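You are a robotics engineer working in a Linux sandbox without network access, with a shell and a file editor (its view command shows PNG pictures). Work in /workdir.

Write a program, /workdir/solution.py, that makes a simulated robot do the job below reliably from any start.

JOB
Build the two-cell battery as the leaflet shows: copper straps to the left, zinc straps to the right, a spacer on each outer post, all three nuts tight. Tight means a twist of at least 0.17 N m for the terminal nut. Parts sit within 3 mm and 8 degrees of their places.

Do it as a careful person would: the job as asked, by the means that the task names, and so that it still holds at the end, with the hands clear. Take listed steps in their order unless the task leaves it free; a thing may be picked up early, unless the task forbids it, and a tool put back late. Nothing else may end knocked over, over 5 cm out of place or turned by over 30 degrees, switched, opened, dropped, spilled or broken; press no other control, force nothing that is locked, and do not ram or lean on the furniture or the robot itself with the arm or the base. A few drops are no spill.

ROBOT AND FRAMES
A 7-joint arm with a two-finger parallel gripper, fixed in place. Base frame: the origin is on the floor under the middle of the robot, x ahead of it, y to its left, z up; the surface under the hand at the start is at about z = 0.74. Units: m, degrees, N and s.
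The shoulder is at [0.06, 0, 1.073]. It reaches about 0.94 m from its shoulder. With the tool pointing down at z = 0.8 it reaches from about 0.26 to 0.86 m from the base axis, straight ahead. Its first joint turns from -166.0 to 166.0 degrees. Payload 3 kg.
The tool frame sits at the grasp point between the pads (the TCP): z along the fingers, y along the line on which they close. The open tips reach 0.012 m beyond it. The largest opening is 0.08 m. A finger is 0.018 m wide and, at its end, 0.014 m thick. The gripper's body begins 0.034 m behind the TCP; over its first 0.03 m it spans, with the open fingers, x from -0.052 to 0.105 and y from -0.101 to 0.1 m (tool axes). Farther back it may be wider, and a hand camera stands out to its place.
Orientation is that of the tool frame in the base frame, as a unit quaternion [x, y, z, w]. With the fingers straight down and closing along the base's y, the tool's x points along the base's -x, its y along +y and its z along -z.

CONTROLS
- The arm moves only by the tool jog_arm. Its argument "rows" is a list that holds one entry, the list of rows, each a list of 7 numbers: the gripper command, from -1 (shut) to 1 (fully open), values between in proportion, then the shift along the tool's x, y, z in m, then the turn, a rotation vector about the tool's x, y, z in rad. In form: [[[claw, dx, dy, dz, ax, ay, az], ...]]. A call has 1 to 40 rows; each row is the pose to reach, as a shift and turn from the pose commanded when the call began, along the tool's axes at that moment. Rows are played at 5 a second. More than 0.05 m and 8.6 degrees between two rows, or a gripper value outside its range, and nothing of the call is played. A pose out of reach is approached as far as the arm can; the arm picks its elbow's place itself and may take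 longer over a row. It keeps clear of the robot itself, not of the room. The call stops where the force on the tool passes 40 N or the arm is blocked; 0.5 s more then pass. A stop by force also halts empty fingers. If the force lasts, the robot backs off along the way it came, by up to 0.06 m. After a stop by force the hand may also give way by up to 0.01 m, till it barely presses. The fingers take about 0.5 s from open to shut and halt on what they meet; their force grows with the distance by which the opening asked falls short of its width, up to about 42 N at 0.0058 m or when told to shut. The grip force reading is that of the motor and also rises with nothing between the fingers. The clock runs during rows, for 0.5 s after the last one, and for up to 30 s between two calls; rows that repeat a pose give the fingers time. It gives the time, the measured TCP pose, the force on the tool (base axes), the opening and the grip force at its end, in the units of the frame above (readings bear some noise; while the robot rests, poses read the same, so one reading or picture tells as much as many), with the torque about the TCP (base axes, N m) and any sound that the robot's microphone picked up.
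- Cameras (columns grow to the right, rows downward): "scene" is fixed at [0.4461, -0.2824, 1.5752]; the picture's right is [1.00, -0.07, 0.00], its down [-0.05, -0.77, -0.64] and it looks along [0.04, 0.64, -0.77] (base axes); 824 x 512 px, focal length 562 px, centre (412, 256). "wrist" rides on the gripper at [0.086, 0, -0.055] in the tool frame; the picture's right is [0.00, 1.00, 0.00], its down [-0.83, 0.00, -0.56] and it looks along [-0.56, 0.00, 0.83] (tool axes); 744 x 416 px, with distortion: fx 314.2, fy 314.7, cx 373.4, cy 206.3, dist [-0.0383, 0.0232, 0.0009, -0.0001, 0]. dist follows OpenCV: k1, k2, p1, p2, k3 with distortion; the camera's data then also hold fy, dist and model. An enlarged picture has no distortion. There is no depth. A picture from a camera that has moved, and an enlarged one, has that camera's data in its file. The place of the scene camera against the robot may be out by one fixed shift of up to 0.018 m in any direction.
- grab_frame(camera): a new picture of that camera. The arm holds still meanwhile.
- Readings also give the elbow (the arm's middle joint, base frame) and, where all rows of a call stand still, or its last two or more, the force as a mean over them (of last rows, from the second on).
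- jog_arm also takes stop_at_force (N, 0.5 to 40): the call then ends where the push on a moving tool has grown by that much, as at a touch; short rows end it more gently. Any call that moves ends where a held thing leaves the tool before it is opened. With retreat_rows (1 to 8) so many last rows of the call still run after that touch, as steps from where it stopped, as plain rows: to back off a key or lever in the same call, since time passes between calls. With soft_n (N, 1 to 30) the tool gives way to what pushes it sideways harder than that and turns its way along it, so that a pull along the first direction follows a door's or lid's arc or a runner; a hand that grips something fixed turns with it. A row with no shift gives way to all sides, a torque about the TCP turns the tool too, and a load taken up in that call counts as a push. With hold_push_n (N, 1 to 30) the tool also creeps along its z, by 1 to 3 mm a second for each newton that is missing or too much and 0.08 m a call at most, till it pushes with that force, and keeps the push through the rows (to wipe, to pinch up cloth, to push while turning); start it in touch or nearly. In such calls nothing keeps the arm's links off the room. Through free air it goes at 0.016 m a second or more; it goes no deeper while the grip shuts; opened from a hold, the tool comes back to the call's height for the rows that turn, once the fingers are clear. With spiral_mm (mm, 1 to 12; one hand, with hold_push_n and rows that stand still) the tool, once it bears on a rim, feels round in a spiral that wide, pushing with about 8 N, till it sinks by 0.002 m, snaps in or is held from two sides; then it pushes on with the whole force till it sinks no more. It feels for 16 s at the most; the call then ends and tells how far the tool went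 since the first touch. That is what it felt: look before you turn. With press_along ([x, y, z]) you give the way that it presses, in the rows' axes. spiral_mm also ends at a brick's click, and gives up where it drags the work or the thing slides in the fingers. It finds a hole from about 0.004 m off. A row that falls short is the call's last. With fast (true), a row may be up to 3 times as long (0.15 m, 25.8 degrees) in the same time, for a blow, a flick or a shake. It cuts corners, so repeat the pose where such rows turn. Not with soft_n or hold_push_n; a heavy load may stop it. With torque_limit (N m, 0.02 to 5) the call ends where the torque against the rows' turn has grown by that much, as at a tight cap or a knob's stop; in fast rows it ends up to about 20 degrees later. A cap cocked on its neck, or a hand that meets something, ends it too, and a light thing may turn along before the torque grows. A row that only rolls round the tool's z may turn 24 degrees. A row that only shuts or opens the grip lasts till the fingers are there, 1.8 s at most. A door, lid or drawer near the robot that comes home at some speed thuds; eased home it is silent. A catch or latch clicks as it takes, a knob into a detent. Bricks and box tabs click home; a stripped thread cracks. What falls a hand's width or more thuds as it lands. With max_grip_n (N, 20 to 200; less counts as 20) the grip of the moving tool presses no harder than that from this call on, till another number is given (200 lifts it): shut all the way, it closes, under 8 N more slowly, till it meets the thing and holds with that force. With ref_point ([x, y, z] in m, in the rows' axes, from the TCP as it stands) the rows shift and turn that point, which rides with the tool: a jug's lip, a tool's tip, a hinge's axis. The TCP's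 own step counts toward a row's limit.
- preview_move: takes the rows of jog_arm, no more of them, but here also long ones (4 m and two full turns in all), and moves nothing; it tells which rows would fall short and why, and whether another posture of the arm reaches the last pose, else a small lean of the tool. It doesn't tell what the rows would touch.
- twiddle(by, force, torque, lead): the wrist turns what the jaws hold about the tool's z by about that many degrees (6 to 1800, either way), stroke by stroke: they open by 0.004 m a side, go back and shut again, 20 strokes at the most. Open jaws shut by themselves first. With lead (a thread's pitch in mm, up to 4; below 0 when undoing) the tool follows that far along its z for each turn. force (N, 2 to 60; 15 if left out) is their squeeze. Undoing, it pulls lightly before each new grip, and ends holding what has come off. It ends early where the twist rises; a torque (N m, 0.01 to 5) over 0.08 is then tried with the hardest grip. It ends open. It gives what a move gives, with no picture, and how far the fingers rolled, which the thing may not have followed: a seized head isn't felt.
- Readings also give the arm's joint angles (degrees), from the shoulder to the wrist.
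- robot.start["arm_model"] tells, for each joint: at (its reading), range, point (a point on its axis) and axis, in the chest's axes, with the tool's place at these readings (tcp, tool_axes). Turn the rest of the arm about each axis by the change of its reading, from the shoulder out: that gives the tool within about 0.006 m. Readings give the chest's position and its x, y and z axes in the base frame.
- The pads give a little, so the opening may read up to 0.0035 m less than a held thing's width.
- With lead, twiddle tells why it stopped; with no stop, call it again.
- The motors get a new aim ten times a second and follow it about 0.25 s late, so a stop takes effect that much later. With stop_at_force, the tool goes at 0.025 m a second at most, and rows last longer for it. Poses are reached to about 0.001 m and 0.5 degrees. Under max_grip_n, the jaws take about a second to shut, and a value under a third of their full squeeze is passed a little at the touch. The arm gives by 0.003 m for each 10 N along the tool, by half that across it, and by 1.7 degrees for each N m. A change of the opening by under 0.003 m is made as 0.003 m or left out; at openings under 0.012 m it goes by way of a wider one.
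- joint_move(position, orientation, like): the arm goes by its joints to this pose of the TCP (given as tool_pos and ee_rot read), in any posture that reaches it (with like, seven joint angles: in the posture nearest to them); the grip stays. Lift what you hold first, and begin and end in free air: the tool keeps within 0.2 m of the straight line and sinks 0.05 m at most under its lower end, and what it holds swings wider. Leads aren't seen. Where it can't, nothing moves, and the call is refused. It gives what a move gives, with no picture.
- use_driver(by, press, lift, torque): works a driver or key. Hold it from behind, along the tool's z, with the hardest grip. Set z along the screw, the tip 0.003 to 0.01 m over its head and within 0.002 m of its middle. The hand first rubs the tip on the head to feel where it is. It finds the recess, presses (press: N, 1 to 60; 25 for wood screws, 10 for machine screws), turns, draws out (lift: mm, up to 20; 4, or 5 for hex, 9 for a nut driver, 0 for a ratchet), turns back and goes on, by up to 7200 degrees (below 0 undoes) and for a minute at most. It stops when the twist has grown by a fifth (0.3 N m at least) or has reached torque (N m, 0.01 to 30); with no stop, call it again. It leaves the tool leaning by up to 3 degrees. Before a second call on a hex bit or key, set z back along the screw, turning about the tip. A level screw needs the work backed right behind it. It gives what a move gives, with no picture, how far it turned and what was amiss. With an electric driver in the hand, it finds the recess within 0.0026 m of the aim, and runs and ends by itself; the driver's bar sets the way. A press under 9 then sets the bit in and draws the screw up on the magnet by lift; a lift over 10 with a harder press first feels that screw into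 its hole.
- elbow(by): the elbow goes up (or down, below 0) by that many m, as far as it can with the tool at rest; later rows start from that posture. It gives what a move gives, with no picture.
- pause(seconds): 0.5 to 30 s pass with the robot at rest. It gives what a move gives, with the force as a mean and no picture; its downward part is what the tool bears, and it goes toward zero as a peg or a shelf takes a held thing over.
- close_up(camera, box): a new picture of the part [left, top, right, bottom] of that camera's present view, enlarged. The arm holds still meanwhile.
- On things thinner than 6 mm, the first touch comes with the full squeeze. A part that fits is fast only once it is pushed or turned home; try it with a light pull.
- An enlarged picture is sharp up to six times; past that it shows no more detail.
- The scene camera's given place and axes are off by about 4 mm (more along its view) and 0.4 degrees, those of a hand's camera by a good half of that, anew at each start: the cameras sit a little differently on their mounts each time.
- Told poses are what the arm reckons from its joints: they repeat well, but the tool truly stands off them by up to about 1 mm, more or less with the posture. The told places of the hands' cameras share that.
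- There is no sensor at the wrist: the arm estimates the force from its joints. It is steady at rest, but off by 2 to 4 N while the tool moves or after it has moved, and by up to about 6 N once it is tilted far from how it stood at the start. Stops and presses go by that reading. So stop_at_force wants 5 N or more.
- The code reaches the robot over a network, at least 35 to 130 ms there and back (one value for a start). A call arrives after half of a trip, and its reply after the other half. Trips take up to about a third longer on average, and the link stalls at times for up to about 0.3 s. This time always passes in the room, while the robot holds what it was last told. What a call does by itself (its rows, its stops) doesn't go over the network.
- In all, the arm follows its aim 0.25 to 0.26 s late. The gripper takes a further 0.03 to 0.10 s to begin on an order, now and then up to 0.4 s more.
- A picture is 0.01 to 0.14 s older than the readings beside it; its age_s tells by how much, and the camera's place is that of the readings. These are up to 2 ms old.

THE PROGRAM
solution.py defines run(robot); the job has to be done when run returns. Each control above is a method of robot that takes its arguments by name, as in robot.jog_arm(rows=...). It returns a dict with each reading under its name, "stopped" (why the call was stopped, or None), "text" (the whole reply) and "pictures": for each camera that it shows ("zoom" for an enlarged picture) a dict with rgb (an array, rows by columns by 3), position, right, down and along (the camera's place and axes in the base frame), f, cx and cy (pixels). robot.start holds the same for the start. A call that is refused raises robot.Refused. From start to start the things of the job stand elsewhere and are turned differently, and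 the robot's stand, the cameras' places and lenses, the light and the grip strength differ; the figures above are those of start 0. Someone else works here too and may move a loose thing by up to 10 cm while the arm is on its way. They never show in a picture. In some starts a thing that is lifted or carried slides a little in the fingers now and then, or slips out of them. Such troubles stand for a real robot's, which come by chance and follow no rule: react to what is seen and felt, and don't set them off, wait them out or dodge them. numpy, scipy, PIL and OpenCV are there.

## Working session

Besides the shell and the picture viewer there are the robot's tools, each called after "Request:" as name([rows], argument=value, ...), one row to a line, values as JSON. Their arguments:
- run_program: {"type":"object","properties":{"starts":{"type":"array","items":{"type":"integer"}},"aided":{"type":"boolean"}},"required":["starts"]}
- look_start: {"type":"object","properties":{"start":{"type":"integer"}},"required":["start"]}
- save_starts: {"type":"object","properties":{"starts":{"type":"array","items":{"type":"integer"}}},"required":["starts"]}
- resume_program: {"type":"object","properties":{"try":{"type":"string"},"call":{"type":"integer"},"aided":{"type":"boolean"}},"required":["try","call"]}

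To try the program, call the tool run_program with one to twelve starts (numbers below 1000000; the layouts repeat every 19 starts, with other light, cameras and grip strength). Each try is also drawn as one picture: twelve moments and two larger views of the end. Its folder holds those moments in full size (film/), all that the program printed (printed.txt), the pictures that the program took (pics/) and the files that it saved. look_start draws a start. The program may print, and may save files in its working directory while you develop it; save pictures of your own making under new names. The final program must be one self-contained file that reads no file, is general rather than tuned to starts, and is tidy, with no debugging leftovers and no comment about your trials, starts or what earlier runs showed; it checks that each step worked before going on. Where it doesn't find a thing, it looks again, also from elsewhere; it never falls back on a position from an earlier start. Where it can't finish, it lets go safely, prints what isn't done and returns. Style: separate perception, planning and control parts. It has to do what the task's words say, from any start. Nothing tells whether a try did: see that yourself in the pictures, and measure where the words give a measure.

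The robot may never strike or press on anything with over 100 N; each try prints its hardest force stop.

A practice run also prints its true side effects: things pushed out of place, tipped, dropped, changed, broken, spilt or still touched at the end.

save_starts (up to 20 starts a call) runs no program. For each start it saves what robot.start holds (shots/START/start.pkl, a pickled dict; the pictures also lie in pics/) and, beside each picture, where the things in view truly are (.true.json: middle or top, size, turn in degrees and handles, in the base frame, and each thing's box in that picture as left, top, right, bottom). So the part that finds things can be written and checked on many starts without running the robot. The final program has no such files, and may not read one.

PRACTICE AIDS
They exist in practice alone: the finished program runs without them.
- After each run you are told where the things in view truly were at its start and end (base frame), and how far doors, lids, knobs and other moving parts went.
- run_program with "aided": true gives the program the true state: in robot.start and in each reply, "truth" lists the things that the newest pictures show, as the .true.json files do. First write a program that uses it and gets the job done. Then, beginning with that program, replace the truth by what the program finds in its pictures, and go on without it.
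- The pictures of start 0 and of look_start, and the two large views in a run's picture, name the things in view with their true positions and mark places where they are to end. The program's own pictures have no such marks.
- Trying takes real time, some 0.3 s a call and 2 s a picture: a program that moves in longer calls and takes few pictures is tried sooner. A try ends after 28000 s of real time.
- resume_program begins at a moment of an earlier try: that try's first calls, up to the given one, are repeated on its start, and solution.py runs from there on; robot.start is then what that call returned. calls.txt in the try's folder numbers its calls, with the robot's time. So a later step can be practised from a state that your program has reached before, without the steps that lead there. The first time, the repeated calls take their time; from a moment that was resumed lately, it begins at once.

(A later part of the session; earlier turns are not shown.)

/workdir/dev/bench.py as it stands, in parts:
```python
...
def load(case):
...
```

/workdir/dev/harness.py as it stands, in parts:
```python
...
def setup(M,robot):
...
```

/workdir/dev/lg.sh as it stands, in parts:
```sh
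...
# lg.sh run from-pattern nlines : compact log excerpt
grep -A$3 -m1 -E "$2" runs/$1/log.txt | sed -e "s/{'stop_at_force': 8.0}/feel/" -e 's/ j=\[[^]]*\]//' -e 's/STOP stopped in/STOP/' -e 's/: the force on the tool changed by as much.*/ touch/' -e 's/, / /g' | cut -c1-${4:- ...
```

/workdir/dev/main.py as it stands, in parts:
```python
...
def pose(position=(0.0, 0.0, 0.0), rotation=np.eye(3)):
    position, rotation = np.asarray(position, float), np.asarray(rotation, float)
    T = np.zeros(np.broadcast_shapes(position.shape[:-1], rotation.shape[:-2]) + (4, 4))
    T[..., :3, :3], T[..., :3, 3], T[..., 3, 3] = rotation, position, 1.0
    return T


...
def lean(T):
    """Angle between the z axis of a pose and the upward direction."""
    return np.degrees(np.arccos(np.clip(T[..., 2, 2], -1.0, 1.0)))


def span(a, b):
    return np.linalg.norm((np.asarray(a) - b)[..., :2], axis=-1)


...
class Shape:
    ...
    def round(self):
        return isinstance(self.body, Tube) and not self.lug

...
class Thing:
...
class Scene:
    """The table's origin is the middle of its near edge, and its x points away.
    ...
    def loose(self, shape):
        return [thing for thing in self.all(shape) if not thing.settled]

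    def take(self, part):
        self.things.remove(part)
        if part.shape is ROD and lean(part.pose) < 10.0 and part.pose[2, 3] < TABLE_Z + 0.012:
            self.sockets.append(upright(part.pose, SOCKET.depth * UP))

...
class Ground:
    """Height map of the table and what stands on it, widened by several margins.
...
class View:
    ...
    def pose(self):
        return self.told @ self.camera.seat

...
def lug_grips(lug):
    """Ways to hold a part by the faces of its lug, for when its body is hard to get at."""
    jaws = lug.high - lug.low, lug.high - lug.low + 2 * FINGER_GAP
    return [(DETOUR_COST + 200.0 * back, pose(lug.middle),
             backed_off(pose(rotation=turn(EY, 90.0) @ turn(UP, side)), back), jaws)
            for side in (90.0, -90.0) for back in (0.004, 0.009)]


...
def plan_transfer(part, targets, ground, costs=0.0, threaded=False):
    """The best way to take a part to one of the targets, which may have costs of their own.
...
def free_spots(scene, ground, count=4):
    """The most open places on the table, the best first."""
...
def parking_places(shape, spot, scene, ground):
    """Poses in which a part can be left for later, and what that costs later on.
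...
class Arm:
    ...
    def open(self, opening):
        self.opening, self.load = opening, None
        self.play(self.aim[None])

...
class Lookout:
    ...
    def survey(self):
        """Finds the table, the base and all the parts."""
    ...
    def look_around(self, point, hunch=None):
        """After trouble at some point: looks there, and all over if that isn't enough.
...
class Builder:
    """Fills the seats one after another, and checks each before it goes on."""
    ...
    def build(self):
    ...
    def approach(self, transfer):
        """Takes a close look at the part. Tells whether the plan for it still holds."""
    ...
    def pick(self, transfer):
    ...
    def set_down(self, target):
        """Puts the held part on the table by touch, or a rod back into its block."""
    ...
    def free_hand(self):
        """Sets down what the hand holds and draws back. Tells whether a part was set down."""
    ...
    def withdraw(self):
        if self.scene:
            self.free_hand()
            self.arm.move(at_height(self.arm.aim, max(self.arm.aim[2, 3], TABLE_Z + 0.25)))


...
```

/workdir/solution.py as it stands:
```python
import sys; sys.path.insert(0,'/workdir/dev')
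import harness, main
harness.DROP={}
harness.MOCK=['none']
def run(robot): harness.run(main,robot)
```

```bash
cd /workdir; cat runs/033_start174/solution.py; cat runs/031_start173/printed.txt; grep -E "^==|^!!" runs/032_start173/log.txt | cut -c1-150; python - <<'EOF'
import pickle
for f in ('scene_167','scene_184'):
    s=pickle.load(open(f'/workdir/runs/032_start173/{f}.pkl','rb'))
    print(f,[(n,T[:3,3].round(3).tolist(),x) for (n,T),x in zip(s['things'],s['settled'])])
EOF
```

```text
import numpy as np
def show(r,tag):
    t=[x for x in r.get('truth') or [] if x['name']=='zinc rod' and x['centre'][1]>.3]
    print(tag,r['tool_pos'],np.round(r['ee_rot'],3),r['wrist_force'],r['width'],r['grip_force'],r['stopped'],[(x['centre'],x['yaw'],x['tilt']) for x in t])
def run(robot):
    show(robot.start,'start')
    box=[270.,20.,480.,330.]
    r=robot.close_up(camera='wrist',box=box)
    t=[x for x in r.get('truth') or [] if x['name']=='zinc rod' and x['centre'][1]>.3]; print([(x['centre'],x['yaw'],x['tilt']) for x in t])
    for k in range(5):
        r=robot.jog_arm(rows=[[[-1,0,0,d,0,0,0] for d in (.001,.002,.003)]],stop_at_force=8.0)
        show(r,k)
        robot.close_up(camera='wrist',box=box)
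        if r['stopped']: break
left jar: the jar is not where it should be
left porous pot: the part slipped out of the fingers
left zinc rod: the part slipped out of the fingers
Stopped: there is no zinc rod that the hand can get at
Not done: right zinc rod, left nut, middle nut, right nut
== left jar direct cost 1.8 depth 0.0180 off 0.0000 tilt 0/0 roll 44/69 r 0.31 at [0.276 0.225 0.741]  [real 87 cpu 39 s 378 MB]
== right jar direct cost 2.3 depth 0.0180 off 0.0030 tilt 0/0 roll 46/80 r 0.49 at [0.191 0.473 0.741]  [real 145 cpu 42 s 378 MB]
== left copper sleeve direct cost 1.4 depth 0.0130 off 0.0000 tilt 0/0 roll -8/-66 r 0.44 at [0.277 0.387 0.742]  [real 199 cpu 45 s 378 MB]
== right copper sleeve direct cost 1.4 depth 0.0130 off 0.0000 tilt 0/0 roll -54/-56 r 0.69 at [0.418 0.59  0.741]  [real 249 cpu 48 s 378 MB]
== left porous pot direct cost 1.3 depth 0.0105 off 0.0000 tilt 0/0 roll 40/99 r 0.50 at [0.525 0.172 0.739]  [real 304 cpu 58 s 378 MB]
== right porous pot direct cost 1.3 depth 0.0105 off 0.0000 tilt 0/0 roll 51/109 r 0.52 at [0.578 0.08  0.741]  [real 363 cpu 65 s 378 MB]
== left spacer direct cost 1.9 depth 0.0055 off 0.0000 tilt 0/0 roll 32/49 r 0.46 at [0.509 0.104 0.756]  [real 409 cpu 70 s 378 MB]
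== right spacer direct cost 1.9 depth 0.0055 off 0.0000 tilt 0/0 roll 26/39 r 0.44 at [0.473 0.139 0.757]  [real 451 cpu 73 s 378 MB]
== left zinc rod direct cost 0.2 depth 0.0180 off 0.0000 tilt 0/0 roll 112/99 r 0.67 at [0.681 0.249 0.745]  [real 487 cpu 75 s 378 MB]
== right zinc rod direct cost 0.3 depth 0.0180 off 0.0000 tilt 0/0 roll 110/109 r 0.72 at [0.719 0.285 0.744]  [real 524 cpu 76 s 378 MB]
== left nut direct cost 0.5 depth 0.0130 off 0.0000 tilt 0/0 roll 39/49 r 0.37 at [0.298 0.289 0.741]  [real 561 cpu 78 s 378 MB]
== middle nut direct cost 0.6 depth 0.0130 off 0.0000 tilt 0/0 roll -13/44 r 0.44 at [0.35  0.329 0.741]  [real 594 cpu 80 s 378 MB]
== right nut direct cost 0.6 depth 0.0105 off 0.0000 tilt 0/0 roll 51/39 r 0.34 at [0.37  0.137 0.74 ]  [real 627 cpu 82 s 378 MB]
!! right nut: the fingers missed the part
== right nut direct cost 0.6 depth 0.0105 off 0.0000 tilt 0/0 roll 49/39 r 0.38 at [0.436 0.078 0.739]  [real 653 cpu 88 s 378 MB]
!! The battery is built and its three nuts are tight.
scene_167 [('leaflet', [0.682, 0.442, 0.74], False), ('base', [0.528, 0.276, 0.74], True), ('rod block', [0.717, 0.249, 0.739], False), ('parts board', [0.437, 0.174, 0.74], False), ('zinc rod', [0.719, 0.285, 0.744], False), ('nut', [0.37, 0.137, 0.74], False), ('nut', [0.298, 0.289, 0.741], False), ('nut', [0.35, 0.329, 0.741], False), ('jar', [0.493, 0.311, 0.753], True), ('jar', [0.564, 0.24, 0.752], True), ('copper sleeve', [0.493, 0.312, 0.756], True), ('copper sleeve', [0.564, 0.241, 0.756], True), ('porous pot', [0.494, 0.312, 0.757], True), ('porous pot', [0.564, 0.24, 0.757], True), ('spacer', [0.458, 0.346, 0.846], True), ('spacer', [0.6, 0.205, 0.842], True), ('zinc rod', [0.493, 0.31, 0.76], True)]
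scene_184 [('leaflet', [0.682, 0.442, 0.74], False), ('base', [0.528, 0.276, 0.74], True), ('rod block', [0.717, 0.249, 0.739], False), ('parts board', [0.437, 0.174, 0.74], False), ('nut', [0.37, 0.137, 0.74], False), ('nut', [0.298, 0.289, 0.741], False), ('nut', [0.35, 0.329, 0.741], False), ('jar', [0.493, 0.311, 0.753], True), ('jar', [0.564, 0.24, 0.752], True), ('copper sleeve', [0.493, 0.312, 0.756], True), ('copper sleeve', [0.564, 0.241, 0.756], True), ('porous pot', [0.494, 0.312, 0.757], True), ('porous pot', [0.564, 0.24, 0.757], True), ('spacer', [0.458, 0.346, 0.846], True), ('spacer', [0.6, 0.205, 0.842], True), ('zinc rod', [0.493, 0.31, 0.76], True), ('zinc rod', [0.565, 0.24, 0.761], True)]
```

```bash
cd /workdir; ls runs/031_start173/pics | head -5; cat runs/031_start173/pics/000_wrist.json | head -c 600; cat > dev/resume_stub.py <<'EOF'
import sys; sys.path.insert(0,'/workdir/dev')
import harness, main as M, pickle, json, numpy as np, traceback
harness.MOCK=['none']
RUN,SCENE,CAM,TODO='031_start173','032_start173/scene_150.pkl','032_start173/v030.pkl',8
def run(robot):
    d=json.load(open(f'/workdir/runs/{RUN}/pics/000_wrist.json')); d['rgb']=np.zeros((416,744,3),np.uint8)
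    robot.start.setdefault('pictures',{})['wrist']=d
    spy=harness.setup(M,robot)
    S={s.name:s for s in (*M.PARTS,M.BASE,M.BOARD,M.BLOCK,M.LEAFLET)}
    sc=pickle.load(open('/workdir/runs/'+SCENE,'rb')); p=pickle.load(open('/workdir/runs/'+CAM,'rb'))
    scene=M.Scene(sc['table'],sc['size'],[M.Thing(S[n],T,s) for (n,T),s in zip(sc['things'],sc['settled'])],sc['sockets'])
    scene.take([r for r in scene.loose(M.ROD) if r.pose[0,3]>.7][0])
    b=M.Builder(spy); b.arm.camera.seat=p['seat']; b.arm.camera.cast=p['cast']
    b.lookout.scene=scene; b.lookout.base=scene.all(M.BASE)[0]; b.todo=b.todo[TODO:]; b.setbacks=1
    b.lookout.survey=lambda: b.lookout.look_around(b.arm.tool[:3,3])
    try: b.build()
    except Exception: traceback.print_exc(file=sys.stdout)
    b.withdraw(); print('left',[s.name for s in b.todo],file=harness.OUT)
EOF
cp dev/resume_stub.py solution.py
```

```text
000_scene.json
000_scene.png
000_wrist.json
000_wrist.png
002_zoom.json
{"position": [0.0944, 0.3425, 1.1792], "right": [-0.0022, 1.0, 0.0012], "down": [0.8284, 0.0012, 0.5601], "along": [0.5601, 0.0022, -0.8284], "f": 314.2, "cx": 373.4, "cy": 206.3, "fy": 314.7, "dist": [-0.0383, 0.0232, 0.0009, -0.0001, 0], "model": "radial", "age_s": 0.093}
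```

Request:
resume_program(try="031_start173", call=194, aided=true)

```text
start 173: the program ran to its end; ended at 748 s after 50 calls; force stops 0; side effects: none; picture: runs/035_start173/film.png
truly, at the start (base frame, m): battery jar middle [0.191, 0.472, 0.769], turned 12.0 degrees; copper sleeve middle [0.402, 0.591, 0.785], turned -10.0 degrees; porous pot middle [0.525, 0.171, 0.781], turned 120.0 degrees; zinc rod middle [0.699, 0.228, 0.797], turned -46.0 degrees; spacer washer middle [0.474, 0.137, 0.758], turned -45.0 degrees; battery jar middle [0.276, 0.224, 0.769], turned -133.0 degrees; copper sleeve middle [0.264, 0.375, 0.785], turned 36.0 degrees; porous pot middle [0.579, 0.078, 0.781], turned -73.0 degrees; zinc rod middle [0.737, 0.264, 0.797], turned -46.0 degrees; spacer washer middle [0.509, 0.102, 0.758], turned -45.0 degrees; terminal nut middle [0.351, 0.327, 0.747], turned -33.0 degrees; terminal nut middle [0.298, 0.287, 0.747], turned -140.0 degrees; terminal nut middle [0.371, 0.135, 0.747], turned -72.0 degrees; safety spectacles middle [-0.04, 0.609, 0.924], turned -55.0 degrees; 20 g calibration weight middle [0.127, 0.693, 0.916], turned -45.0 degrees; weight tray middle [0.113, 0.707, 0.907], turned -45.0 degrees
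truly, at the end (base frame, m): battery jar middle [0.564, 0.24, 0.781], turned -3.0 degrees; copper sleeve middle [0.551, 0.252, 0.801], turned -45.0 degrees; porous pot middle [0.494, 0.311, 0.797], turned -166.0 degrees; zinc rod middle [0.512, 0.291, 0.813], turned -45.0 degrees; spacer washer middle [0.6, 0.204, 0.844], turned -28.0 degrees; battery jar middle [0.494, 0.311, 0.781], turned -121.0 degrees; copper sleeve middle [0.481, 0.322, 0.801], turned -45.0 degrees; porous pot middle [0.564, 0.239, 0.797], turned 2.0 degrees; zinc rod middle [0.753, 0.246, 0.748], turned -134.0 degrees; spacer washer middle [0.458, 0.346, 0.848], turned 1.0 degrees; terminal nut middle [0.371, 0.135, 0.747], turned -72.0 degrees; rod block middle [0.713, 0.242, 0.76], turned -44.0 degrees; leaflet middle [0.749, 0.509, 0.873], turned -50.0 degrees; parts board middle [0.438, 0.172, 0.748], turned -45.0 degrees
left ['right zinc rod', 'left nut', 'middle nut', 'right nut']
```

```bash
cd /workdir; sed -e "s/{'stop_at_force': 8.0}/feel/" -e 's/ j=\[[^]]*\]//' -e 's/STOP stopped in/STOP/' -e 's/: the force on the tool changed by as much.*/ touch/' -e 's/, / /g' runs/035_start173/log.txt | grep -vE "locate (nut|parts board|spacer)" | cut -c1-200
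```

```text
#1 jog n=19  t=466 p=[0.7073 0.2853 0.9805] F=[-0.4 -0.7 -1.9] M=0.22 g=0 w=0.0799  
#2 jog n=5  t=468 p=[0.7036 0.2854 0.9804] F=[-0.1 -1.5 -0.5] M=0.18 g=0 w=0.0799  
#3 look v000 f=311
#4 jog n=16  t=472 p=[0.7171 0.2701 0.9795] F=[0.0 -1.2 -1.3] M=0.31 g=0 w=0.0799  
#5 look v001 f=311
  locate rod block q0.88 s1.98 moved [-0.5 0.1 1.3] rot [-0.  -0.   0.1] lean 0.0 TRUTH d=[-0.9 1.9 0.5] tilt 0
  locate zinc rod q0.79 s1.65 moved [-0.5 -0.3 0.7] rot [-0.1  0.1  0.3] lean 0.1 TRUTH d=[0.1 1.8 1.0] tilt 0 dyaw -0.1
  search zinc rod anyhow q0.58 s0.8 [0.732 0.315 0.746] l89 TRUTH d=[16.2 6.3 1.0] tilt 90 dyaw 0.4 | q0.58 s0.8 [0.732 0.315 0.746] l89 TRUTH d=[16.3 6.4 1.4] tilt 90 dyaw 0.2 | q0.55 s0.5 [0.812 0.2
#6 jog n=18  t=486 p=[0.7553 0.2745 0.8597] F=[-0.3 -0.3 -1.0] M=0.15 g=0 w=0.0799  
#7 look v002 f=966
  locate zinc rod q0.71 s0.17 moved [0.6 -0.6 0.1] rot [-2.6 -0.8  0. ] lean 91.8 TRUTH d=[16.7 5.3 -0.1] tilt 90 dyaw 1.2
== left zinc rod direct cost 0.2 depth 0.0180 off 0.0000 tilt 0/0 roll 112/99 r 0.67 at [0.68  0.248 0.745]  [real 472 cpu 20 s 277 MB]
#8 jog n=25  t=500 p=[0.6799 0.2489 0.8991] F=[-0.9 0.4 -0.2] M=0.26 g=0 w=0.0799  
#9 look v003 f=625
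  locate zinc rod q0.85 s0.85 moved [0.4 -0.4 -0.1] rot [ 0.1  0.1 -0.3] lean 0.1 TRUTH d=[0.4 1.3 0.9] tilt 0 dyaw -0.4
#10 jog n=3  t=502 p=[0.6804 0.2478 0.8993] F=[1.4 0.0 -0.6] M=0.23 g=0 w=0.0241  
#11 jog n=14 feel t=505 p=[0.6809 0.2481 0.8438] F=[1.1 -1.1 -0.1] M=0.21 g=0 w=0.0241  
#12 jog n=1 {'max_grip_n': 60.0} t=506 p=[0.681 0.2482 0.844] F=[1.2 -1.1 0.2] M=0.20 g=30 w=0.0136  
#13 jog n=19  t=510 p=[0.4925 0.3115 0.9788] F=[0.9 -0.8 -3.8] M=0.16 g=31 w=0.0136  
#14 look v004 f=469
  locate_held zinc rod q0.86 s0.69 moved [-0.1 0.5 0.5] rot [-0.3  0.7  0.1] lean 0.9 TRUTH d=[-0.3 0.6 0.5] tilt 1 dyaw -0.0
#15 jog n=2  t=512 p=[0.4926 0.311 0.9784] F=[0.1 -0.1 -2.5] M=0.17 g=31 w=0.0136  
#16 jog n=21 feel t=516 p=[0.4922 0.3107 0.8892] F=[-0.2 -1.1 -1.4] M=0.20 g=31 w=0.0136  
#17 look v005 f=444
  locate_held zinc rod q0.86 s0.66 moved [-0.1 0.3 0.3] rot [-0.   0.2 -0.2] lean 0.1 TRUTH d=[0.1 0.9 0.5] tilt 1 dyaw -0.1
  fit_shape post q0.68 s0.28 moved [0.5 -0.8 -0.4] rot [-0. -0. -0.] lean 0.1 
#18 jog n=6  t=518 p=[0.4924 0.311 0.8761] F=[1.0 -1.0 -1.6] M=0.22 g=31 w=0.0136  
#19 jog n=2  t=519 p=[0.4926 0.3097 0.8757] F=[0.5 -0.7 -1.7] M=0.21 g=31 w=0.0136  
#20 look v006 f=466
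  locate_held zinc rod q0.83 s0.65 moved [-0.4 -0.1 -0.1] rot [-0.1  0.2  0. ] lean 0.2 TRUTH d=[-0.9 0.9 -0.2] tilt 1 dyaw -0.1
#21 jog n=10 feel t=522 p=[0.4923 0.31 0.8698] F=[-0.8 -1.8 -1.1] M=0.18 g=31 w=0.0136  
#22 look v007 f=466
  locate_held zinc rod q0.86 s0.61 moved [-0.0 -0.3 -0.4] rot [ 0.  -0.   0.1] lean 0.1 TRUTH d=[-0.7 1.1 -0.3] tilt 1 dyaw 0.4
#23 jog n=15 feel t=526 p=[0.4925 0.3105 0.8589] F=[-0.5 -0.9 1.3] M=0.23 g=31 w=0.0136  
#24 jog n=1  t=527 p=[0.4926 0.3103 0.8578] F=[-0.9 -1.0 -0.1] M=0.25 g=0 w=0.0235  
#25 jog n=10 feel t=529 p=[0.4925 0.3102 0.8879] F=[-0.2 -1.5 -1.0] M=0.23 g=0 w=0.0235  
#26 jog n=4  t=531 p=[0.4919 0.3107 0.9127] F=[2.0 0.1 -0.2] M=0.15 g=0 w=0.0796  
#27 look v008 f=626
  locate zinc rod q0.85 s0.73 moved [0.6 -0.9 0.5] rot [-0.  -0.1  0.4] lean 0.1 TRUTH d=[-0.2 1.5 -0.0] tilt 1 dyaw 0.4
  SITS left zinc rod [1.2 -0.2 0.5] lean 0.1 yaw 0.4
  SITS left zinc rod [1.2 -0.2 0.5] lean 0.1 yaw 0.4
#28 jog n=25  t=544 p=[0.7556 0.2749 0.8582] F=[0.4 -0.5 -1.8] M=0.29 g=0 w=0.0796  
#29 look v009 f=973
  locate zinc rod q0.71 s0.16 moved [-0.2 -0.6 0.1] rot [-1.  -0.6  0. ] lean 92.9 TRUTH d=[16.6 4.5 -0.8] tilt 90 dyaw 1.8
== right zinc rod PUSH [0.731 0.313 0.75 ] lean 93
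#30 jog n=18  t=567 p=[0.7342 0.3466 0.8158] F=[0.8 0.9 -0.4] M=0.17 g=0 w=0.0796  
#31 jog n=1 {'max_grip_n': 22.0} t=570 p=[0.7342 0.3465 0.8158] F=[1.2 0.5 -0.7] M=0.19 g=16 w=0.0000  
#32 jog n=14 feel t=574 p=[0.7347 0.3468 0.7619] F=[-1.3 -1.1 1.1] M=0.11 g=15 w=0.0000  
#33 jog n=29 feel t=580 p=[0.7592 0.3025 0.761] F=[0.3 2.4 -1.9] M=0.24 g=16 w=0.0000  
#34 jog n=10 feel t=582 p=[0.7563 0.3089 0.7915] F=[-0.3 1.8 -1.8] M=0.15 g=16 w=0.0000  
#35 jog n=18  t=587 p=[0.7166 0.3144 0.9792] F=[0.8 0.3 -1.2] M=0.25 g=0 w=0.0799  
#36 look v010 f=311
#37 jog n=17  t=591 p=[0.7306 0.2979 0.9792] F=[-1.0 1.2 -2.0] M=0.16 g=0 w=0.0799  
#38 look v011 f=311
  locate rod block q0.91 s2.00 moved [-4.1 -5.5 -0.5] rot [0.  0.  1.8] lean 0.0 TRUTH d=[-1.0 1.4 0.0] tilt 0
  locate zinc rod q0.27 s1.29 moved [2.3 0.1 3.1] rot [ 0.8  5.6 -2.3] lean 91.7 TRUTH d=[21.9 20.9 4.3] tilt 90 dyaw 0.2
  search zinc rod anyhow q0.67 s1.1 [0.734 0.303 0.74 ] l86 TRUTH d=[18.2 7.0 -1.6] tilt 90 dyaw -0.7 | q0.67 s1.1 [0.733 0.303 0.74 ] l86 TRUTH d=[18.0 6.9 -1.4] tilt 90 dyaw -0.5 | q0.57 s1.1 [0.732
#39 jog n=11  t=613 p=[0.7703 0.2776 0.857] F=[1.4 -0.3 -0.7] M=0.08 g=0 w=0.0799  
#40 look v012 f=612
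  locate zinc rod q0.64 s0.78 moved [-0.5 -0.5 4.4] rot [-3.9 -0.3 -5.3] lean 89.7 TRUTH d=[17.7 6.8 5.5] tilt 90 dyaw -0.6
== right zinc rod PUSH [0.733 0.302 0.748] lean 90
#41 jog n=24  t=647 p=[0.776 0.2613 0.8981] F=[-0.8 -0.1 -0.6] M=0.10 g=0 w=0.0799  
#42 jog n=11  t=650 p=[0.7769 0.2564 0.8604] F=[1.6 -2.3 -0.9] M=0.22 g=0 w=0.0799  
#43 look v013 f=633
  locate zinc rod q0.57 s0.73 moved [0.3 0.3 0.1] rot [-1.  -0.3  0.1] lean 90.8 TRUTH d=[18.0 6.9 4.9] tilt 90 dyaw -0.3
== right zinc rod PUSH [0.734 0.303 0.749] lean 91
#44 jog n=29  t=686 p=[0.7694 0.2629 0.8613] F=[0.2 -1.1 -0.6] M=0.06 g=0 w=0.0799  
#45 look v014 f=831
  locate zinc rod q0.78 s0.72 moved [-0.7 -0.4 0.2] rot [1.3 0.5 7.1] lean 89.4 TRUTH d=[17.3 6.4 2.7] tilt 90 dyaw -0.8
== right zinc rod PUSH [0.733 0.303 0.748] lean 89
#46 jog n=22  t=721 p=[0.7669 0.2658 0.8611] F=[1.1 -0.9 0.2] M=0.20 g=0 w=0.0799  
#47 look v015 f=722
  locate zinc rod q0.64 s0.31 moved [1.7 0.4 -3.5] rot [ 1.7  0.4 -0.6] lean 87.7 TRUTH d=[19.0 6.9 -0.8] tilt 90 dyaw -1.2
== right zinc rod PUSH [0.735 0.303 0.742] lean 88
Traceback (most recent call last):
  File "solution.py" line 16 in run
    try: b.build()
         ~~~~~~~^^
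  File "/workdir/dev/main.py" line 2114 in build
    self.persist(seat)
    ~~~~~~~~~~~~^^^^^^
  File "/workdir/dev/main.py" line 2135 in persist
    if self.fill(seat):
       ~~~~~~~~~^^^^^^
  File "/workdir/dev/main.py" line 2151 in fill
    transfer = self.choose(seat)
  File "/workdir/dev/harness.py" line 81 in chosen
    out=t=choose(self,seat); direct=t.seat is seat; a,b=t.part.pose@t.grip,t.target@t.grip
          ~~~~~~^^^^^^^^^^^
  File "/workdir/dev/main.py" line 2177 in choose
    raise Stuck(f"there is no {seat.shape.name} that the hand can get at")
main.Stuck: there is no zinc rod that the hand can get at
#48 jog n=1  t=743 p=[0.767 0.2658 0.8614] F=[0.9 -0.9 0.2] M=0.18 g=0 w=0.0799  
#49 jog n=10 feel t=746 p=[0.7733 0.265 0.8899] F=[-1.0 0.8 -1.5] M=0.27 g=0 w=0.0799  
#50 jog n=7  t=748 p=[0.7706 0.2637 0.977] F=[0.8 -0.6 -1.9] M=0.28 g=0 w=0.0799  {'out of reach approached as far as the arm can': 'row 6 (row 6: the arm is stretched; short by 0.008 m and 0.0 degree
```

```bash
cd /workdir/runs/035_start173; python - <<'EOF'
import cv2,numpy as np
ims=[cv2.resize(cv2.imread(f'v{n:03d}.png'),(744,416)) for n in (0,1,10,11)]
cv2.imwrite('/tmp/m.png',np.vstack([np.hstack(ims[:2]),np.hstack(ims[2:])]))
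EOF
```

```text
(no output)
```

View /tmp/m.png

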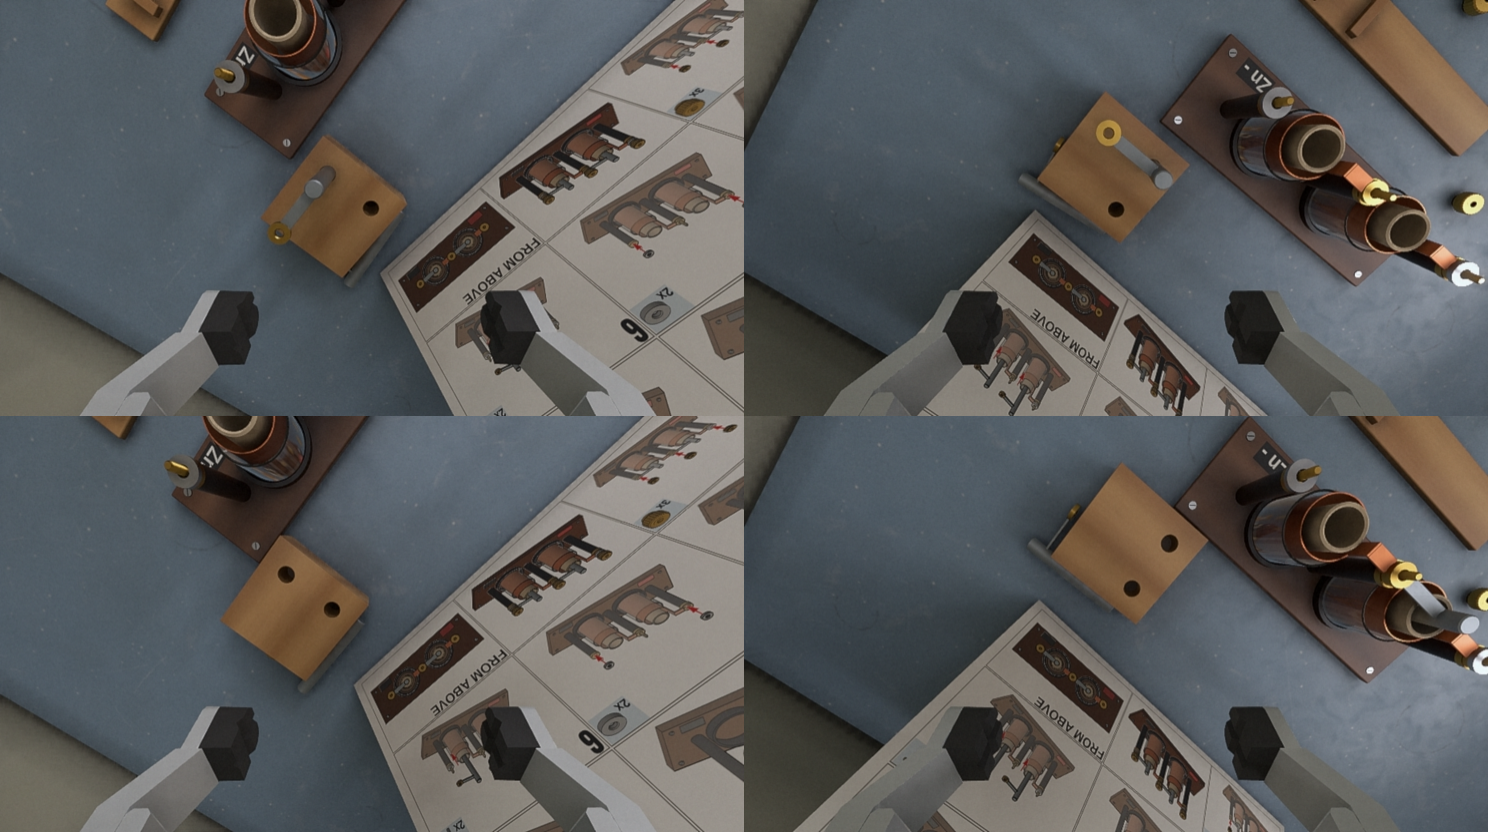

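```bash
cd /workdir; cat > solution.py <<'EOF'
import sys; sys.path.insert(0,'/workdir/dev')
import harness, main as M, numpy as np, traceback
def run(robot):
    spy=harness.setup(M,robot); b=M.Builder(spy)
    try:
        b.lookout.survey()
        every=M.grips
        for shape in (M.ROD,M.SLEEVE):
            sc=b.scene; part=min(sc.loose(shape),key=lambda t:abs(M.span(t.pose[:3,3],M.SHOULDER)-.55))
            def lay(part,k):
                g=M.Ground(sc,[part]); spot=M.free_spots(sc,g)[k]
                places,costs=M.parking_places(shape,spot,sc,g); m=(M.lean(places)>60)&np.isfinite(costs)
                t=M.plan_transfer(part,places[m],g,costs[m]); print('== LAY',shape.name,t.cost,t.jaws,180-M.lean(part.pose@t.grip))
                for _ in range(3):
                    if b.approach(t): break
                    t=M.plan_transfer(part,places[m],g,costs[m])
                b.pick(t); b.set_down(t.target); return sc.things[-1]
            part=lay(part,0)
            M.grips=lambda s: M.lug_grips(s.lug)
            try: part=lay(part,1); print('LUG OK',shape.name,file=harness.OUT)
            except M.Setback as e:
                print('LUG FAIL',shape.name,e,file=harness.OUT); b.free_hand(); b.lookout.look_around(b.arm.tool[:3,3])
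            M.grips=every
    except Exception: traceback.print_exc(file=sys.stdout); print('EXC',file=harness.OUT)
    b.withdraw()
EOF
```

```text
(no output)
```

Request:
run_program(starts=[183,184], aided=true)

```text
start 183: the program ran to its end; ended at 111 s after 38 calls; force stops 0; side effects: none; picture: runs/036_start183/film.png
truly, at the start (base frame, m): battery jar middle [0.143, 0.679, 0.769], turned -14.0 degrees; copper sleeve middle [0.515, 0.597, 0.785], turned 74.0 degrees; porous pot middle [0.665, 0.146, 0.781], turned -56.0 degrees; zinc rod middle [0.693, 0.337, 0.797], turned -46.0 degrees; spacer washer middle [0.395, 0.446, 0.758], turned -48.0 degrees; battery jar middle [0.322, 0.675, 0.769], turned -176.0 degrees; copper sleeve middle [0.287, 0.827, 0.785], turned -93.0 degrees; porous pot middle [0.626, 0.551, 0.781], turned 159.0 degrees; zinc rod middle [0.73, 0.373, 0.797], turned -46.0 degrees; spacer washer middle [0.428, 0.409, 0.758], turned -48.0 degrees; terminal nut middle [0.255, 0.463, 0.747], turned -81.0 degrees; terminal nut middle [0.322, 0.407, 0.747], turned -126.0 degrees; terminal nut middle [0.473, 0.335, 0.747], turned -176.0 degrees; parts board middle [0.361, 0.484, 0.748], turned -48.0 degrees
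truly, at the end (base frame, m): battery jar middle [0.143, 0.679, 0.769], turned -14.0 degrees; copper sleeve middle [0.515, 0.597, 0.785], turned 74.0 degrees; porous pot middle [0.665, 0.146, 0.781], turned -56.0 degrees; zinc rod middle [0.575, 0.253, 0.748], turned 44.0 degrees; spacer washer middle [0.395, 0.446, 0.758], turned -48.0 degrees; battery jar middle [0.322, 0.675, 0.769], turned -176.0 degrees; copper sleeve middle [0.287, 0.827, 0.785], turned -93.0 degrees; porous pot middle [0.626, 0.551, 0.781], turned 159.0 degrees; zinc rod middle [0.73, 0.373, 0.797], turned -46.0 degrees; spacer washer middle [0.428, 0.409, 0.758], turned -48.0 degrees; terminal nut middle [0.255, 0.463, 0.747], turned -81.0 degrees; terminal nut middle [0.322, 0.407, 0.747], turned -126.0 degrees; terminal nut middle [0.473, 0.335, 0.747], turned -176.0 degrees; rod block middle [0.711, 0.355, 0.76], turned -46.0 degrees; parts board middle [0.361, 0.484, 0.748], turned -48.0 degrees
truly, parts that move: lab balance tare button slides from 0 (shut) to 2 (open) mm: -0 at the start, -0 to -0 on the way, -0 at the end
EXC

start 184: the program ran to its end; ended at 109 s after 39 calls; force stops 0; side effects: none; picture: runs/036_start184/film.png
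truly, at the start (base frame, m): battery jar middle [0.103, 0.486, 0.769], turned 72.0 degrees; copper sleeve middle [0.418, 0.554, 0.785], turned 162.0 degrees; porous pot middle [0.493, 0.207, 0.781], turned 104.0 degrees; zinc rod middle [0.637, 0.289, 0.797], turned -28.0 degrees; spacer washer middle [0.334, 0.255, 0.758], turned -41.0 degrees; battery jar middle [0.226, 0.535, 0.769], turned 91.0 degrees; copper sleeve middle [0.336, 0.639, 0.785], turned 13.0 degrees; porous pot middle [0.442, 0.244, 0.781], turned -163.0 degrees; zinc rod middle [0.662, 0.335, 0.797], turned -28.0 degrees; spacer washer middle [0.371, 0.222, 0.758], turned -41.0 degrees; terminal nut middle [0.289, 0.393, 0.747], turned 110.0 degrees; terminal nut middle [0.244, 0.341, 0.755], turned 68.0 degrees; terminal nut middle [0.338, 0.349, 0.747], turned -163.0 degrees; parts board middle [0.296, 0.288, 0.748], turned -41.0 degrees; rod block middle [0.649, 0.312, 0.76], turned -28.0 degrees
truly, at the end (base frame, m): battery jar middle [0.103, 0.486, 0.769], turned 72.0 degrees; copper sleeve middle [0.418, 0.554, 0.785], turned 162.0 degrees; porous pot middle [0.493, 0.207, 0.781], turned 104.0 degrees; zinc rod middle [0.543, 0.022, 0.748], turned -45.0 degrees; spacer washer middle [0.334, 0.255, 0.758], turned -41.0 degrees; battery jar middle [0.226, 0.535, 0.769], turned 91.0 degrees; copper sleeve middle [0.336, 0.639, 0.785], turned 13.0 degrees; porous pot middle [0.442, 0.244, 0.781], turned -163.0 degrees; zinc rod middle [0.662, 0.335, 0.797], turned -28.0 degrees; spacer washer middle [0.371, 0.222, 0.758], turned -41.0 degrees; terminal nut middle [0.289, 0.393, 0.747], turned 110.0 degrees; terminal nut middle [0.244, 0.341, 0.755], turned 68.0 degrees; terminal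 nut middle [0.338, 0.349, 0.747], turned -163.0 degrees; rod block middle [0.649, 0.312, 0.76], turned -28.0 degrees; parts board middle [0.296, 0.288, 0.748], turned -41.0 degrees
EXC
```

```bash
cd /workdir; for s in 183 184; do grep -vE "^#[0-9]+ (jog|look)" runs/036_start$s/log.txt | cut -c1-220 | tail -28; done
```

```text
  fit_shape leaflet q0.68 s1.71 moved [4.2 -2.0 0.2] rot [ 0.6  0.  -0.8] lean 35.6 TRUTH d=[4.5 2.1 -0.6] tilt 0
  search rod block  q0.62 s3.7 [0.712 0.357 0.74 ] l0 TRUTH d=[1.5 1.9 0.1] tilt 0 | q0.62 s3.7 [0.712 0.357 0.74 ] l0 TRUTH d=[1.5 1.9 0.1] tilt 0
  search parts board  q0.60 s4.0 [0.361 0.485 0.741] l0 TRUTH d=[-0.1 0.6 0.4] tilt 0 | q0.55 s4.0 [0.361 0.484 0.741] l0 TRUTH d=[0.2 0.4 0.9] tilt 0
  search copper sleeve  q0.71 s3.5 [0.52  0.614 0.74 ] l0 TRUTH d=[0.4 0.1 0.2] tilt 0 dyaw 0.3 | q0.70 s3.4 [0.285 0.809 0.741] l0 TRUTH d=[-1.5 -1.2 1.5] tilt 0 dyaw 0.1
  search porous pot  q0.77 s4.0 [0.627 0.552 0.741] l0 TRUTH d=[0.9 1.3 1.6] tilt 0 | q0.81 s1.4 [0.667 0.147 0.74 ] l0 TRUTH d=[1.8 0.6 0.4] tilt 0
  search zinc rod  q0.59 s3.2 [0.714 0.393 0.745] l0 TRUTH d=[1.3 0.7 0.6] tilt 0 dyaw -1.2 | q0.59 s2.9 [0.676 0.357 0.744] l0 TRUTH d=[0.3 1.4 -0.2] tilt 0 dyaw -0.6 | q0.53 s2.9 [0.501 0.515 0.741] l0 TRUTH d=[-189.0 
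  search nut  q0.71 s3.5 [0.323 0.406 0.741] l0 TRUTH d=[1.4 -1.0 0.6] tilt 0 | q0.70 s3.5 [0.323 0.406 0.741] l0 TRUTH d=[1.3 -1.0 0.6] tilt 0 | q0.68 s3.5 [0.474 0.335 0.741] l0 TRUTH d=[1.3 0.3 0.5] tilt 0 | q0.68 s3.
  search spacer  q0.72 s4.0 [0.395 0.446 0.757] l0 TRUTH d=[0.4 0.2 1.1] tilt 0 | q0.72 s4.0 [0.395 0.446 0.757] l0 TRUTH d=[0.4 0.2 1.1] tilt 0 | q0.70 s4.0 [0.429 0.409 0.757] l0 TRUTH d=[1.0 0.1 0.9] tilt 0 | q0.56 s3
  search jar  q0.66 s4.0 [0.322 0.674 0.74 ] l0 TRUTH d=[-0.5 -1.1 0.3] tilt 0 | q0.63 s2.8 [0.143 0.679 0.742] l0 TRUTH d=[-0.2 -0.3 1.7] tilt 0
== LAY zinc rod 28.427090868789836 (0.014, 0.024) 52.06888684001481
  locate zinc rod q0.76 s0.73 moved [-1.9 -3.3 1.6] rot [-0.1 -0.1  0.7] lean 0.2 TRUTH d=[-1.4 -1.7 1.5] tilt 0 dyaw 0.0
  locate_held zinc rod q0.85 s0.55 moved [0.3 0.0 -1.1] rot [-0.3 -0.5 -0.4] lean 90.3 TRUTH d=[-17.0 -4.7 -0.2] tilt 91 dyaw 0.4
  locate zinc rod q0.39 s0.90 moved [3.7 -1.7 -2.2] rot [ 5.4 -1.6  3.9] lean 84.5 TRUTH d=[-18.2 -7.3 10.0] tilt 90 dyaw 2.9
Traceback (most recent call last):
  File "solution.py", line 18, in run
    part=lay(part,0)
  File "solution.py", line 17, in lay
    b.pick(t); b.set_down(t.target); return sc.things[-1]
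               ~~~~~~~~~~^^^^^^^^^^
  File "/workdir/dev/main.py", line 2271, in set_down
    self.release(target)
    ~~~~~~~~~~~~^^^^^^^^
  File "/workdir/dev/main.py", line 2281, in release
    self.lookout.inspect(part)
    ~~~~~~~~~~~~~~~~~~~~^^^^^^
  File "/workdir/dev/main.py", line 2021, in inspect
    raise Setback(f"the {shape.name} is not where it should be")
main.Setback: the zinc rod is not where it should be
  fit_shape leaflet q0.74 s1.48 moved [4.8 0.5 1.1] rot [ 0.1  0.  -0.1] lean 35.6 TRUTH d=[0.7 1.8 0.4] tilt 0
  search rod block  q0.72 s4.0 [0.649 0.312 0.74 ] l0 TRUTH d=[-0.4 0.2 0.0] tilt 0 | q0.72 s4.0 [0.649 0.312 0.74 ] l0 TRUTH d=[-0.4 0.2 0.1] tilt 0
  search parts board  q0.71 s3.8 [0.296 0.289 0.74 ] l0 TRUTH d=[-0.5 0.7 0.2] tilt 0 | q0.64 s3.9 [0.296 0.289 0.74 ] l0 TRUTH d=[-0.4 0.7 0.5] tilt 0 | q0.50 s3.8 [0.332 0.256 0.741] l0 TRUTH d=[36.5 -31.6 0.9] tilt 0
  search copper sleeve  q0.69 s3.6 [0.401 0.56  0.74 ] l0 TRUTH d=[-0.8 0.7 -0.0] tilt 0 dyaw -1.3 | q0.71 s3.4 [0.353 0.643 0.741] l0 TRUTH d=[-0.1 0.0 0.7] tilt 0 dyaw 1.5 | q0.48 s3.1 [0.401 0.56  0.74 ] l0 TRUTH d=[-
  search porous pot  q0.79 s3.7 [0.442 0.245 0.742] l0 TRUTH d=[-0.2 1.0 2.3] tilt 0 | q0.74 s3.6 [0.492 0.208 0.742] l0 TRUTH d=[-0.7 0.6 2.2] tilt 0
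  search zinc rod  q0.66 s3.1 [0.614 0.301 0.745] l0 TRUTH d=[0.1 -0.4 0.3] tilt 0 dyaw 0.3 | q0.65 s3.1 [0.638 0.347 0.745] l0 TRUTH d=[-0.5 -0.3 0.3] tilt 0 dyaw 0.2
  search nut  q0.81 s3.4 [0.288 0.393 0.741] l0 TRUTH d=[-0.6 0.0 0.6] tilt 0 | q0.81 s3.4 [0.288 0.393 0.741] l0 TRUTH d=[-0.5 0.0 0.6] tilt 0 | q0.77 s3.4 [0.338 0.349 0.74 ] l0 TRUTH d=[-0.2 -0.1 0.2] tilt 0 | q0.77 s
  search spacer  q0.78 s4.0 [0.371 0.223 0.757] l0 TRUTH d=[-0.2 0.8 0.9] tilt 0 | q0.76 s4.0 [0.333 0.255 0.757] l0 TRUTH d=[-0.6 0.5 0.7] tilt 0 | q0.51 s4.0 [0.462 0.29  0.752] l0 TRUTH d=[90.8 68.4 -4.3] tilt 0 | q0.
  search jar  q0.68 s3.8 [0.226 0.536 0.74 ] l0 TRUTH d=[0.1 0.5 0.2] tilt 0 | q0.70 s2.4 [0.103 0.486 0.741] l0 TRUTH d=[-0.1 -0.0 0.5] tilt 0
== LAY zinc rod 30.0078567392782 (0.014, 0.024) 44.957225915200155
  locate zinc rod q0.71 s0.77 moved [-0.9 -1.1 0.1] rot [0.  0.1 0.1] lean 0.1 TRUTH d=[-0.8 -1.5 0.3] tilt 0 dyaw 0.4
  locate_held zinc rod q0.72 s0.81 moved [-0.2 0.3 -3.7] rot [ 2.1 -0.5  0.1] lean 88.0 TRUTH d=[-5.8 16.4 0.8] tilt 88 dyaw 0.6
  locate zinc rod q0.34 s0.90 moved [2.8 -4.6 -5.3] rot [-2.1  0.4  1.1] lean 92.1 TRUTH d=[-5.4 19.6 4.1] tilt 90 dyaw -0.5
Traceback (most recent call last):
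  File "solution.py", line 18, in run
    part=lay(part,0)
  File "solution.py", line 17, in lay
    b.pick(t); b.set_down(t.target); return sc.things[-1]
               ~~~~~~~~~~^^^^^^^^^^
  File "/workdir/dev/main.py", line 2271, in set_down
    self.release(target)
    ~~~~~~~~~~~~^^^^^^^^
  File "/workdir/dev/main.py", line 2281, in release
    self.lookout.inspect(part)
    ~~~~~~~~~~~~~~~~~~~~^^^^^^
  File "/workdir/dev/main.py", line 2021, in inspect
    raise Setback(f"the {shape.name} is not where it should be")
main.Setback: the zinc rod is not where it should be
```

```bash
cd /workdir; cat > solution.py <<'EOF'
import sys; sys.path.insert(0,'/workdir/dev')
import harness, main as M, numpy as np, traceback
def run(robot):
    spy=harness.setup(M,robot); b=M.Builder(spy)
    try:
        b.lookout.survey()
        every=M.grips
        for shape in (M.ROD,M.SLEEVE):
            sc=b.scene; part=min(sc.loose(shape),key=lambda t:abs(M.span(t.pose[:3,3],M.SHOULDER)-.55))
            def lay(part,k):
                g=M.Ground(sc,[part]); spot=M.free_spots(sc,g)[k]
                places,costs=M.parking_places(shape,spot,sc,g); m=(M.lean(places)>60)&np.isfinite(costs)
                t=M.plan_transfer(part,places[m],g,costs[m]); print('== LAY',shape.name,t.cost,t.jaws,t.grip is not None and 180-M.lean(part.pose@t.grip))
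                if t.grip is None: return part
                for _ in range(3):
                    if b.approach(t): break
                    t=M.plan_transfer(part,places[m],g,costs[m])
                try: b.pick(t); b.set_down(t.target); print('LAID',shape.name,t.jaws,file=harness.OUT)
                except M.Setback as e:
                    print('SETBACK',shape.name,t.jaws,e,file=harness.OUT); print('!!',e); p=b.arm.tool[:3,3]; b.free_hand(); b.lookout.look_around(p)
                return max(sc.loose(shape),key=lambda t:M.lean(t.pose))
            part=lay(part,0)
            M.grips=lambda s: M.lug_grips(s.lug)
            part=lay(part,1)
            M.grips=every
    except Exception: traceback.print_exc(file=sys.stdout); print('EXC',file=harness.OUT)
    b.withdraw()
EOF
```

```text
(no output)
```

Request:
run_program(starts=[183,184], aided=true)

```text
start 183: the program ran to its end; ended at 264 s after 86 calls; force stops 0; side effects: none; picture: runs/037_start183/film.png
truly, at the start (base frame, m): battery jar middle [0.143, 0.679, 0.769], turned -14.0 degrees; copper sleeve middle [0.515, 0.597, 0.785], turned 74.0 degrees; porous pot middle [0.665, 0.146, 0.781], turned -56.0 degrees; zinc rod middle [0.693, 0.337, 0.797], turned -46.0 degrees; spacer washer middle [0.395, 0.446, 0.758], turned -48.0 degrees; battery jar middle [0.322, 0.675, 0.769], turned -176.0 degrees; copper sleeve middle [0.287, 0.827, 0.785], turned -93.0 degrees; porous pot middle [0.626, 0.551, 0.781], turned 159.0 degrees; zinc rod middle [0.73, 0.373, 0.797], turned -46.0 degrees; spacer washer middle [0.428, 0.409, 0.758], turned -48.0 degrees; terminal nut middle [0.255, 0.463, 0.747], turned -81.0 degrees; terminal nut middle [0.322, 0.407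, 0.747], turned -126.0 degrees; terminal nut middle [0.473, 0.335, 0.747], turned -176.0 degrees; parts board middle [0.361, 0.484, 0.748], turned -48.0 degrees
truly, at the end (base frame, m): battery jar middle [0.143, 0.679, 0.769], turned -14.0 degrees; copper sleeve middle [0.515, 0.597, 0.785], turned 74.0 degrees; porous pot middle [0.665, 0.146, 0.781], turned -56.0 degrees; zinc rod middle [0.575, 0.253, 0.748], turned 44.0 degrees; spacer washer middle [0.395, 0.446, 0.758], turned -48.0 degrees; battery jar middle [0.322, 0.675, 0.769], turned -176.0 degrees; copper sleeve middle [0.287, 0.827, 0.785], turned -93.0 degrees; porous pot middle [0.626, 0.551, 0.781], turned 159.0 degrees; zinc rod middle [0.73, 0.373, 0.797], turned -46.0 degrees; spacer washer middle [0.428, 0.409, 0.758], turned -48.0 degrees; terminal nut middle [0.255, 0.463, 0.747], turned -81.0 degrees; terminal nut middle [0.322, 0.407, 0.747], turned -126.0 degrees; terminal nut middle [0.473, 0.335, 0.747], turned -176.0 degrees; rod block middle [0.711, 0.355, 0.76], turned -46.0 degrees; leaflet middle [0.763, 0.685, 0.873], turned -44.0 degrees; parts board middle [0.361, 0.484, 0.748], turned -48.0 degrees
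truly, parts that move: lab balance tare button slides from 0 (shut) to 2 (open) mm: -0 at the start, -0 to -0 on the way, -0 at the end
SETBACK zinc rod (0.014, 0.024) the zinc rod is not where it should be

start 184: the program ran to its end; ended at 444 s after 143 calls; force stops 0; side effects: none; picture: runs/037_start184/film.png
truly, at the start (base frame, m): battery jar middle [0.103, 0.486, 0.769], turned 72.0 degrees; copper sleeve middle [0.418, 0.554, 0.785], turned 162.0 degrees; porous pot middle [0.493, 0.207, 0.781], turned 104.0 degrees; zinc rod middle [0.637, 0.289, 0.797], turned -28.0 degrees; spacer washer middle [0.334, 0.255, 0.758], turned -41.0 degrees; battery jar middle [0.226, 0.535, 0.769], turned 91.0 degrees; copper sleeve middle [0.336, 0.639, 0.785], turned 13.0 degrees; porous pot middle [0.442, 0.244, 0.781], turned -163.0 degrees; zinc rod middle [0.662, 0.335, 0.797], turned -28.0 degrees; spacer washer middle [0.371, 0.222, 0.758], turned -41.0 degrees; terminal nut middle [0.289, 0.393, 0.747], turned 110.0 degrees; terminal nut middle [0.244, 0.341, 0.755], turned 68.0 degrees; terminal nut middle [0.338, 0.349, 0.747], turned -163.0 degrees; parts board middle [0.296, 0.288, 0.748], turned -41.0 degrees; rod block middle [0.649, 0.312, 0.76], turned -28.0 degrees
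truly, at the end (base frame, m): battery jar middle [0.103, 0.486, 0.769], turned 72.0 degrees; copper sleeve middle [0.542, 0.034, 0.768], turned 120.0 degrees; porous pot middle [0.493, 0.207, 0.781], turned 104.0 degrees; zinc rod middle [0.541, 0.026, 0.748], turned -46.0 degrees; spacer washer middle [0.334, 0.255, 0.758], turned -41.0 degrees; battery jar middle [0.226, 0.535, 0.769], turned 91.0 degrees; copper sleeve middle [0.336, 0.639, 0.785], turned 13.0 degrees; porous pot middle [0.442, 0.244, 0.781], turned -163.0 degrees; zinc rod middle [0.662, 0.335, 0.797], turned -28.0 degrees; spacer washer middle [0.371, 0.222, 0.758], turned -41.0 degrees; terminal nut middle [0.289, 0.393, 0.747], turned 110.0 degrees; terminal nut middle [0.244, 0.341, 0.755], turned 68.0 degrees; terminal nut middle [0.338, 0.349, 0.747], turned -163.0 degrees; rod block middle [0.649, 0.312, 0.76], turned -28.0 degrees; leaflet middle [0.654, 0.574, 0.873], turned -48.0 degrees
SETBACK zinc rod (0.014, 0.024) the zinc rod is not where it should be
LAID copper sleeve (0.049, 0.059000000000000004)
SETBACK copper sleeve (0.0040000000000000036, 0.014000000000000004) the hand met something on its way to the part
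```

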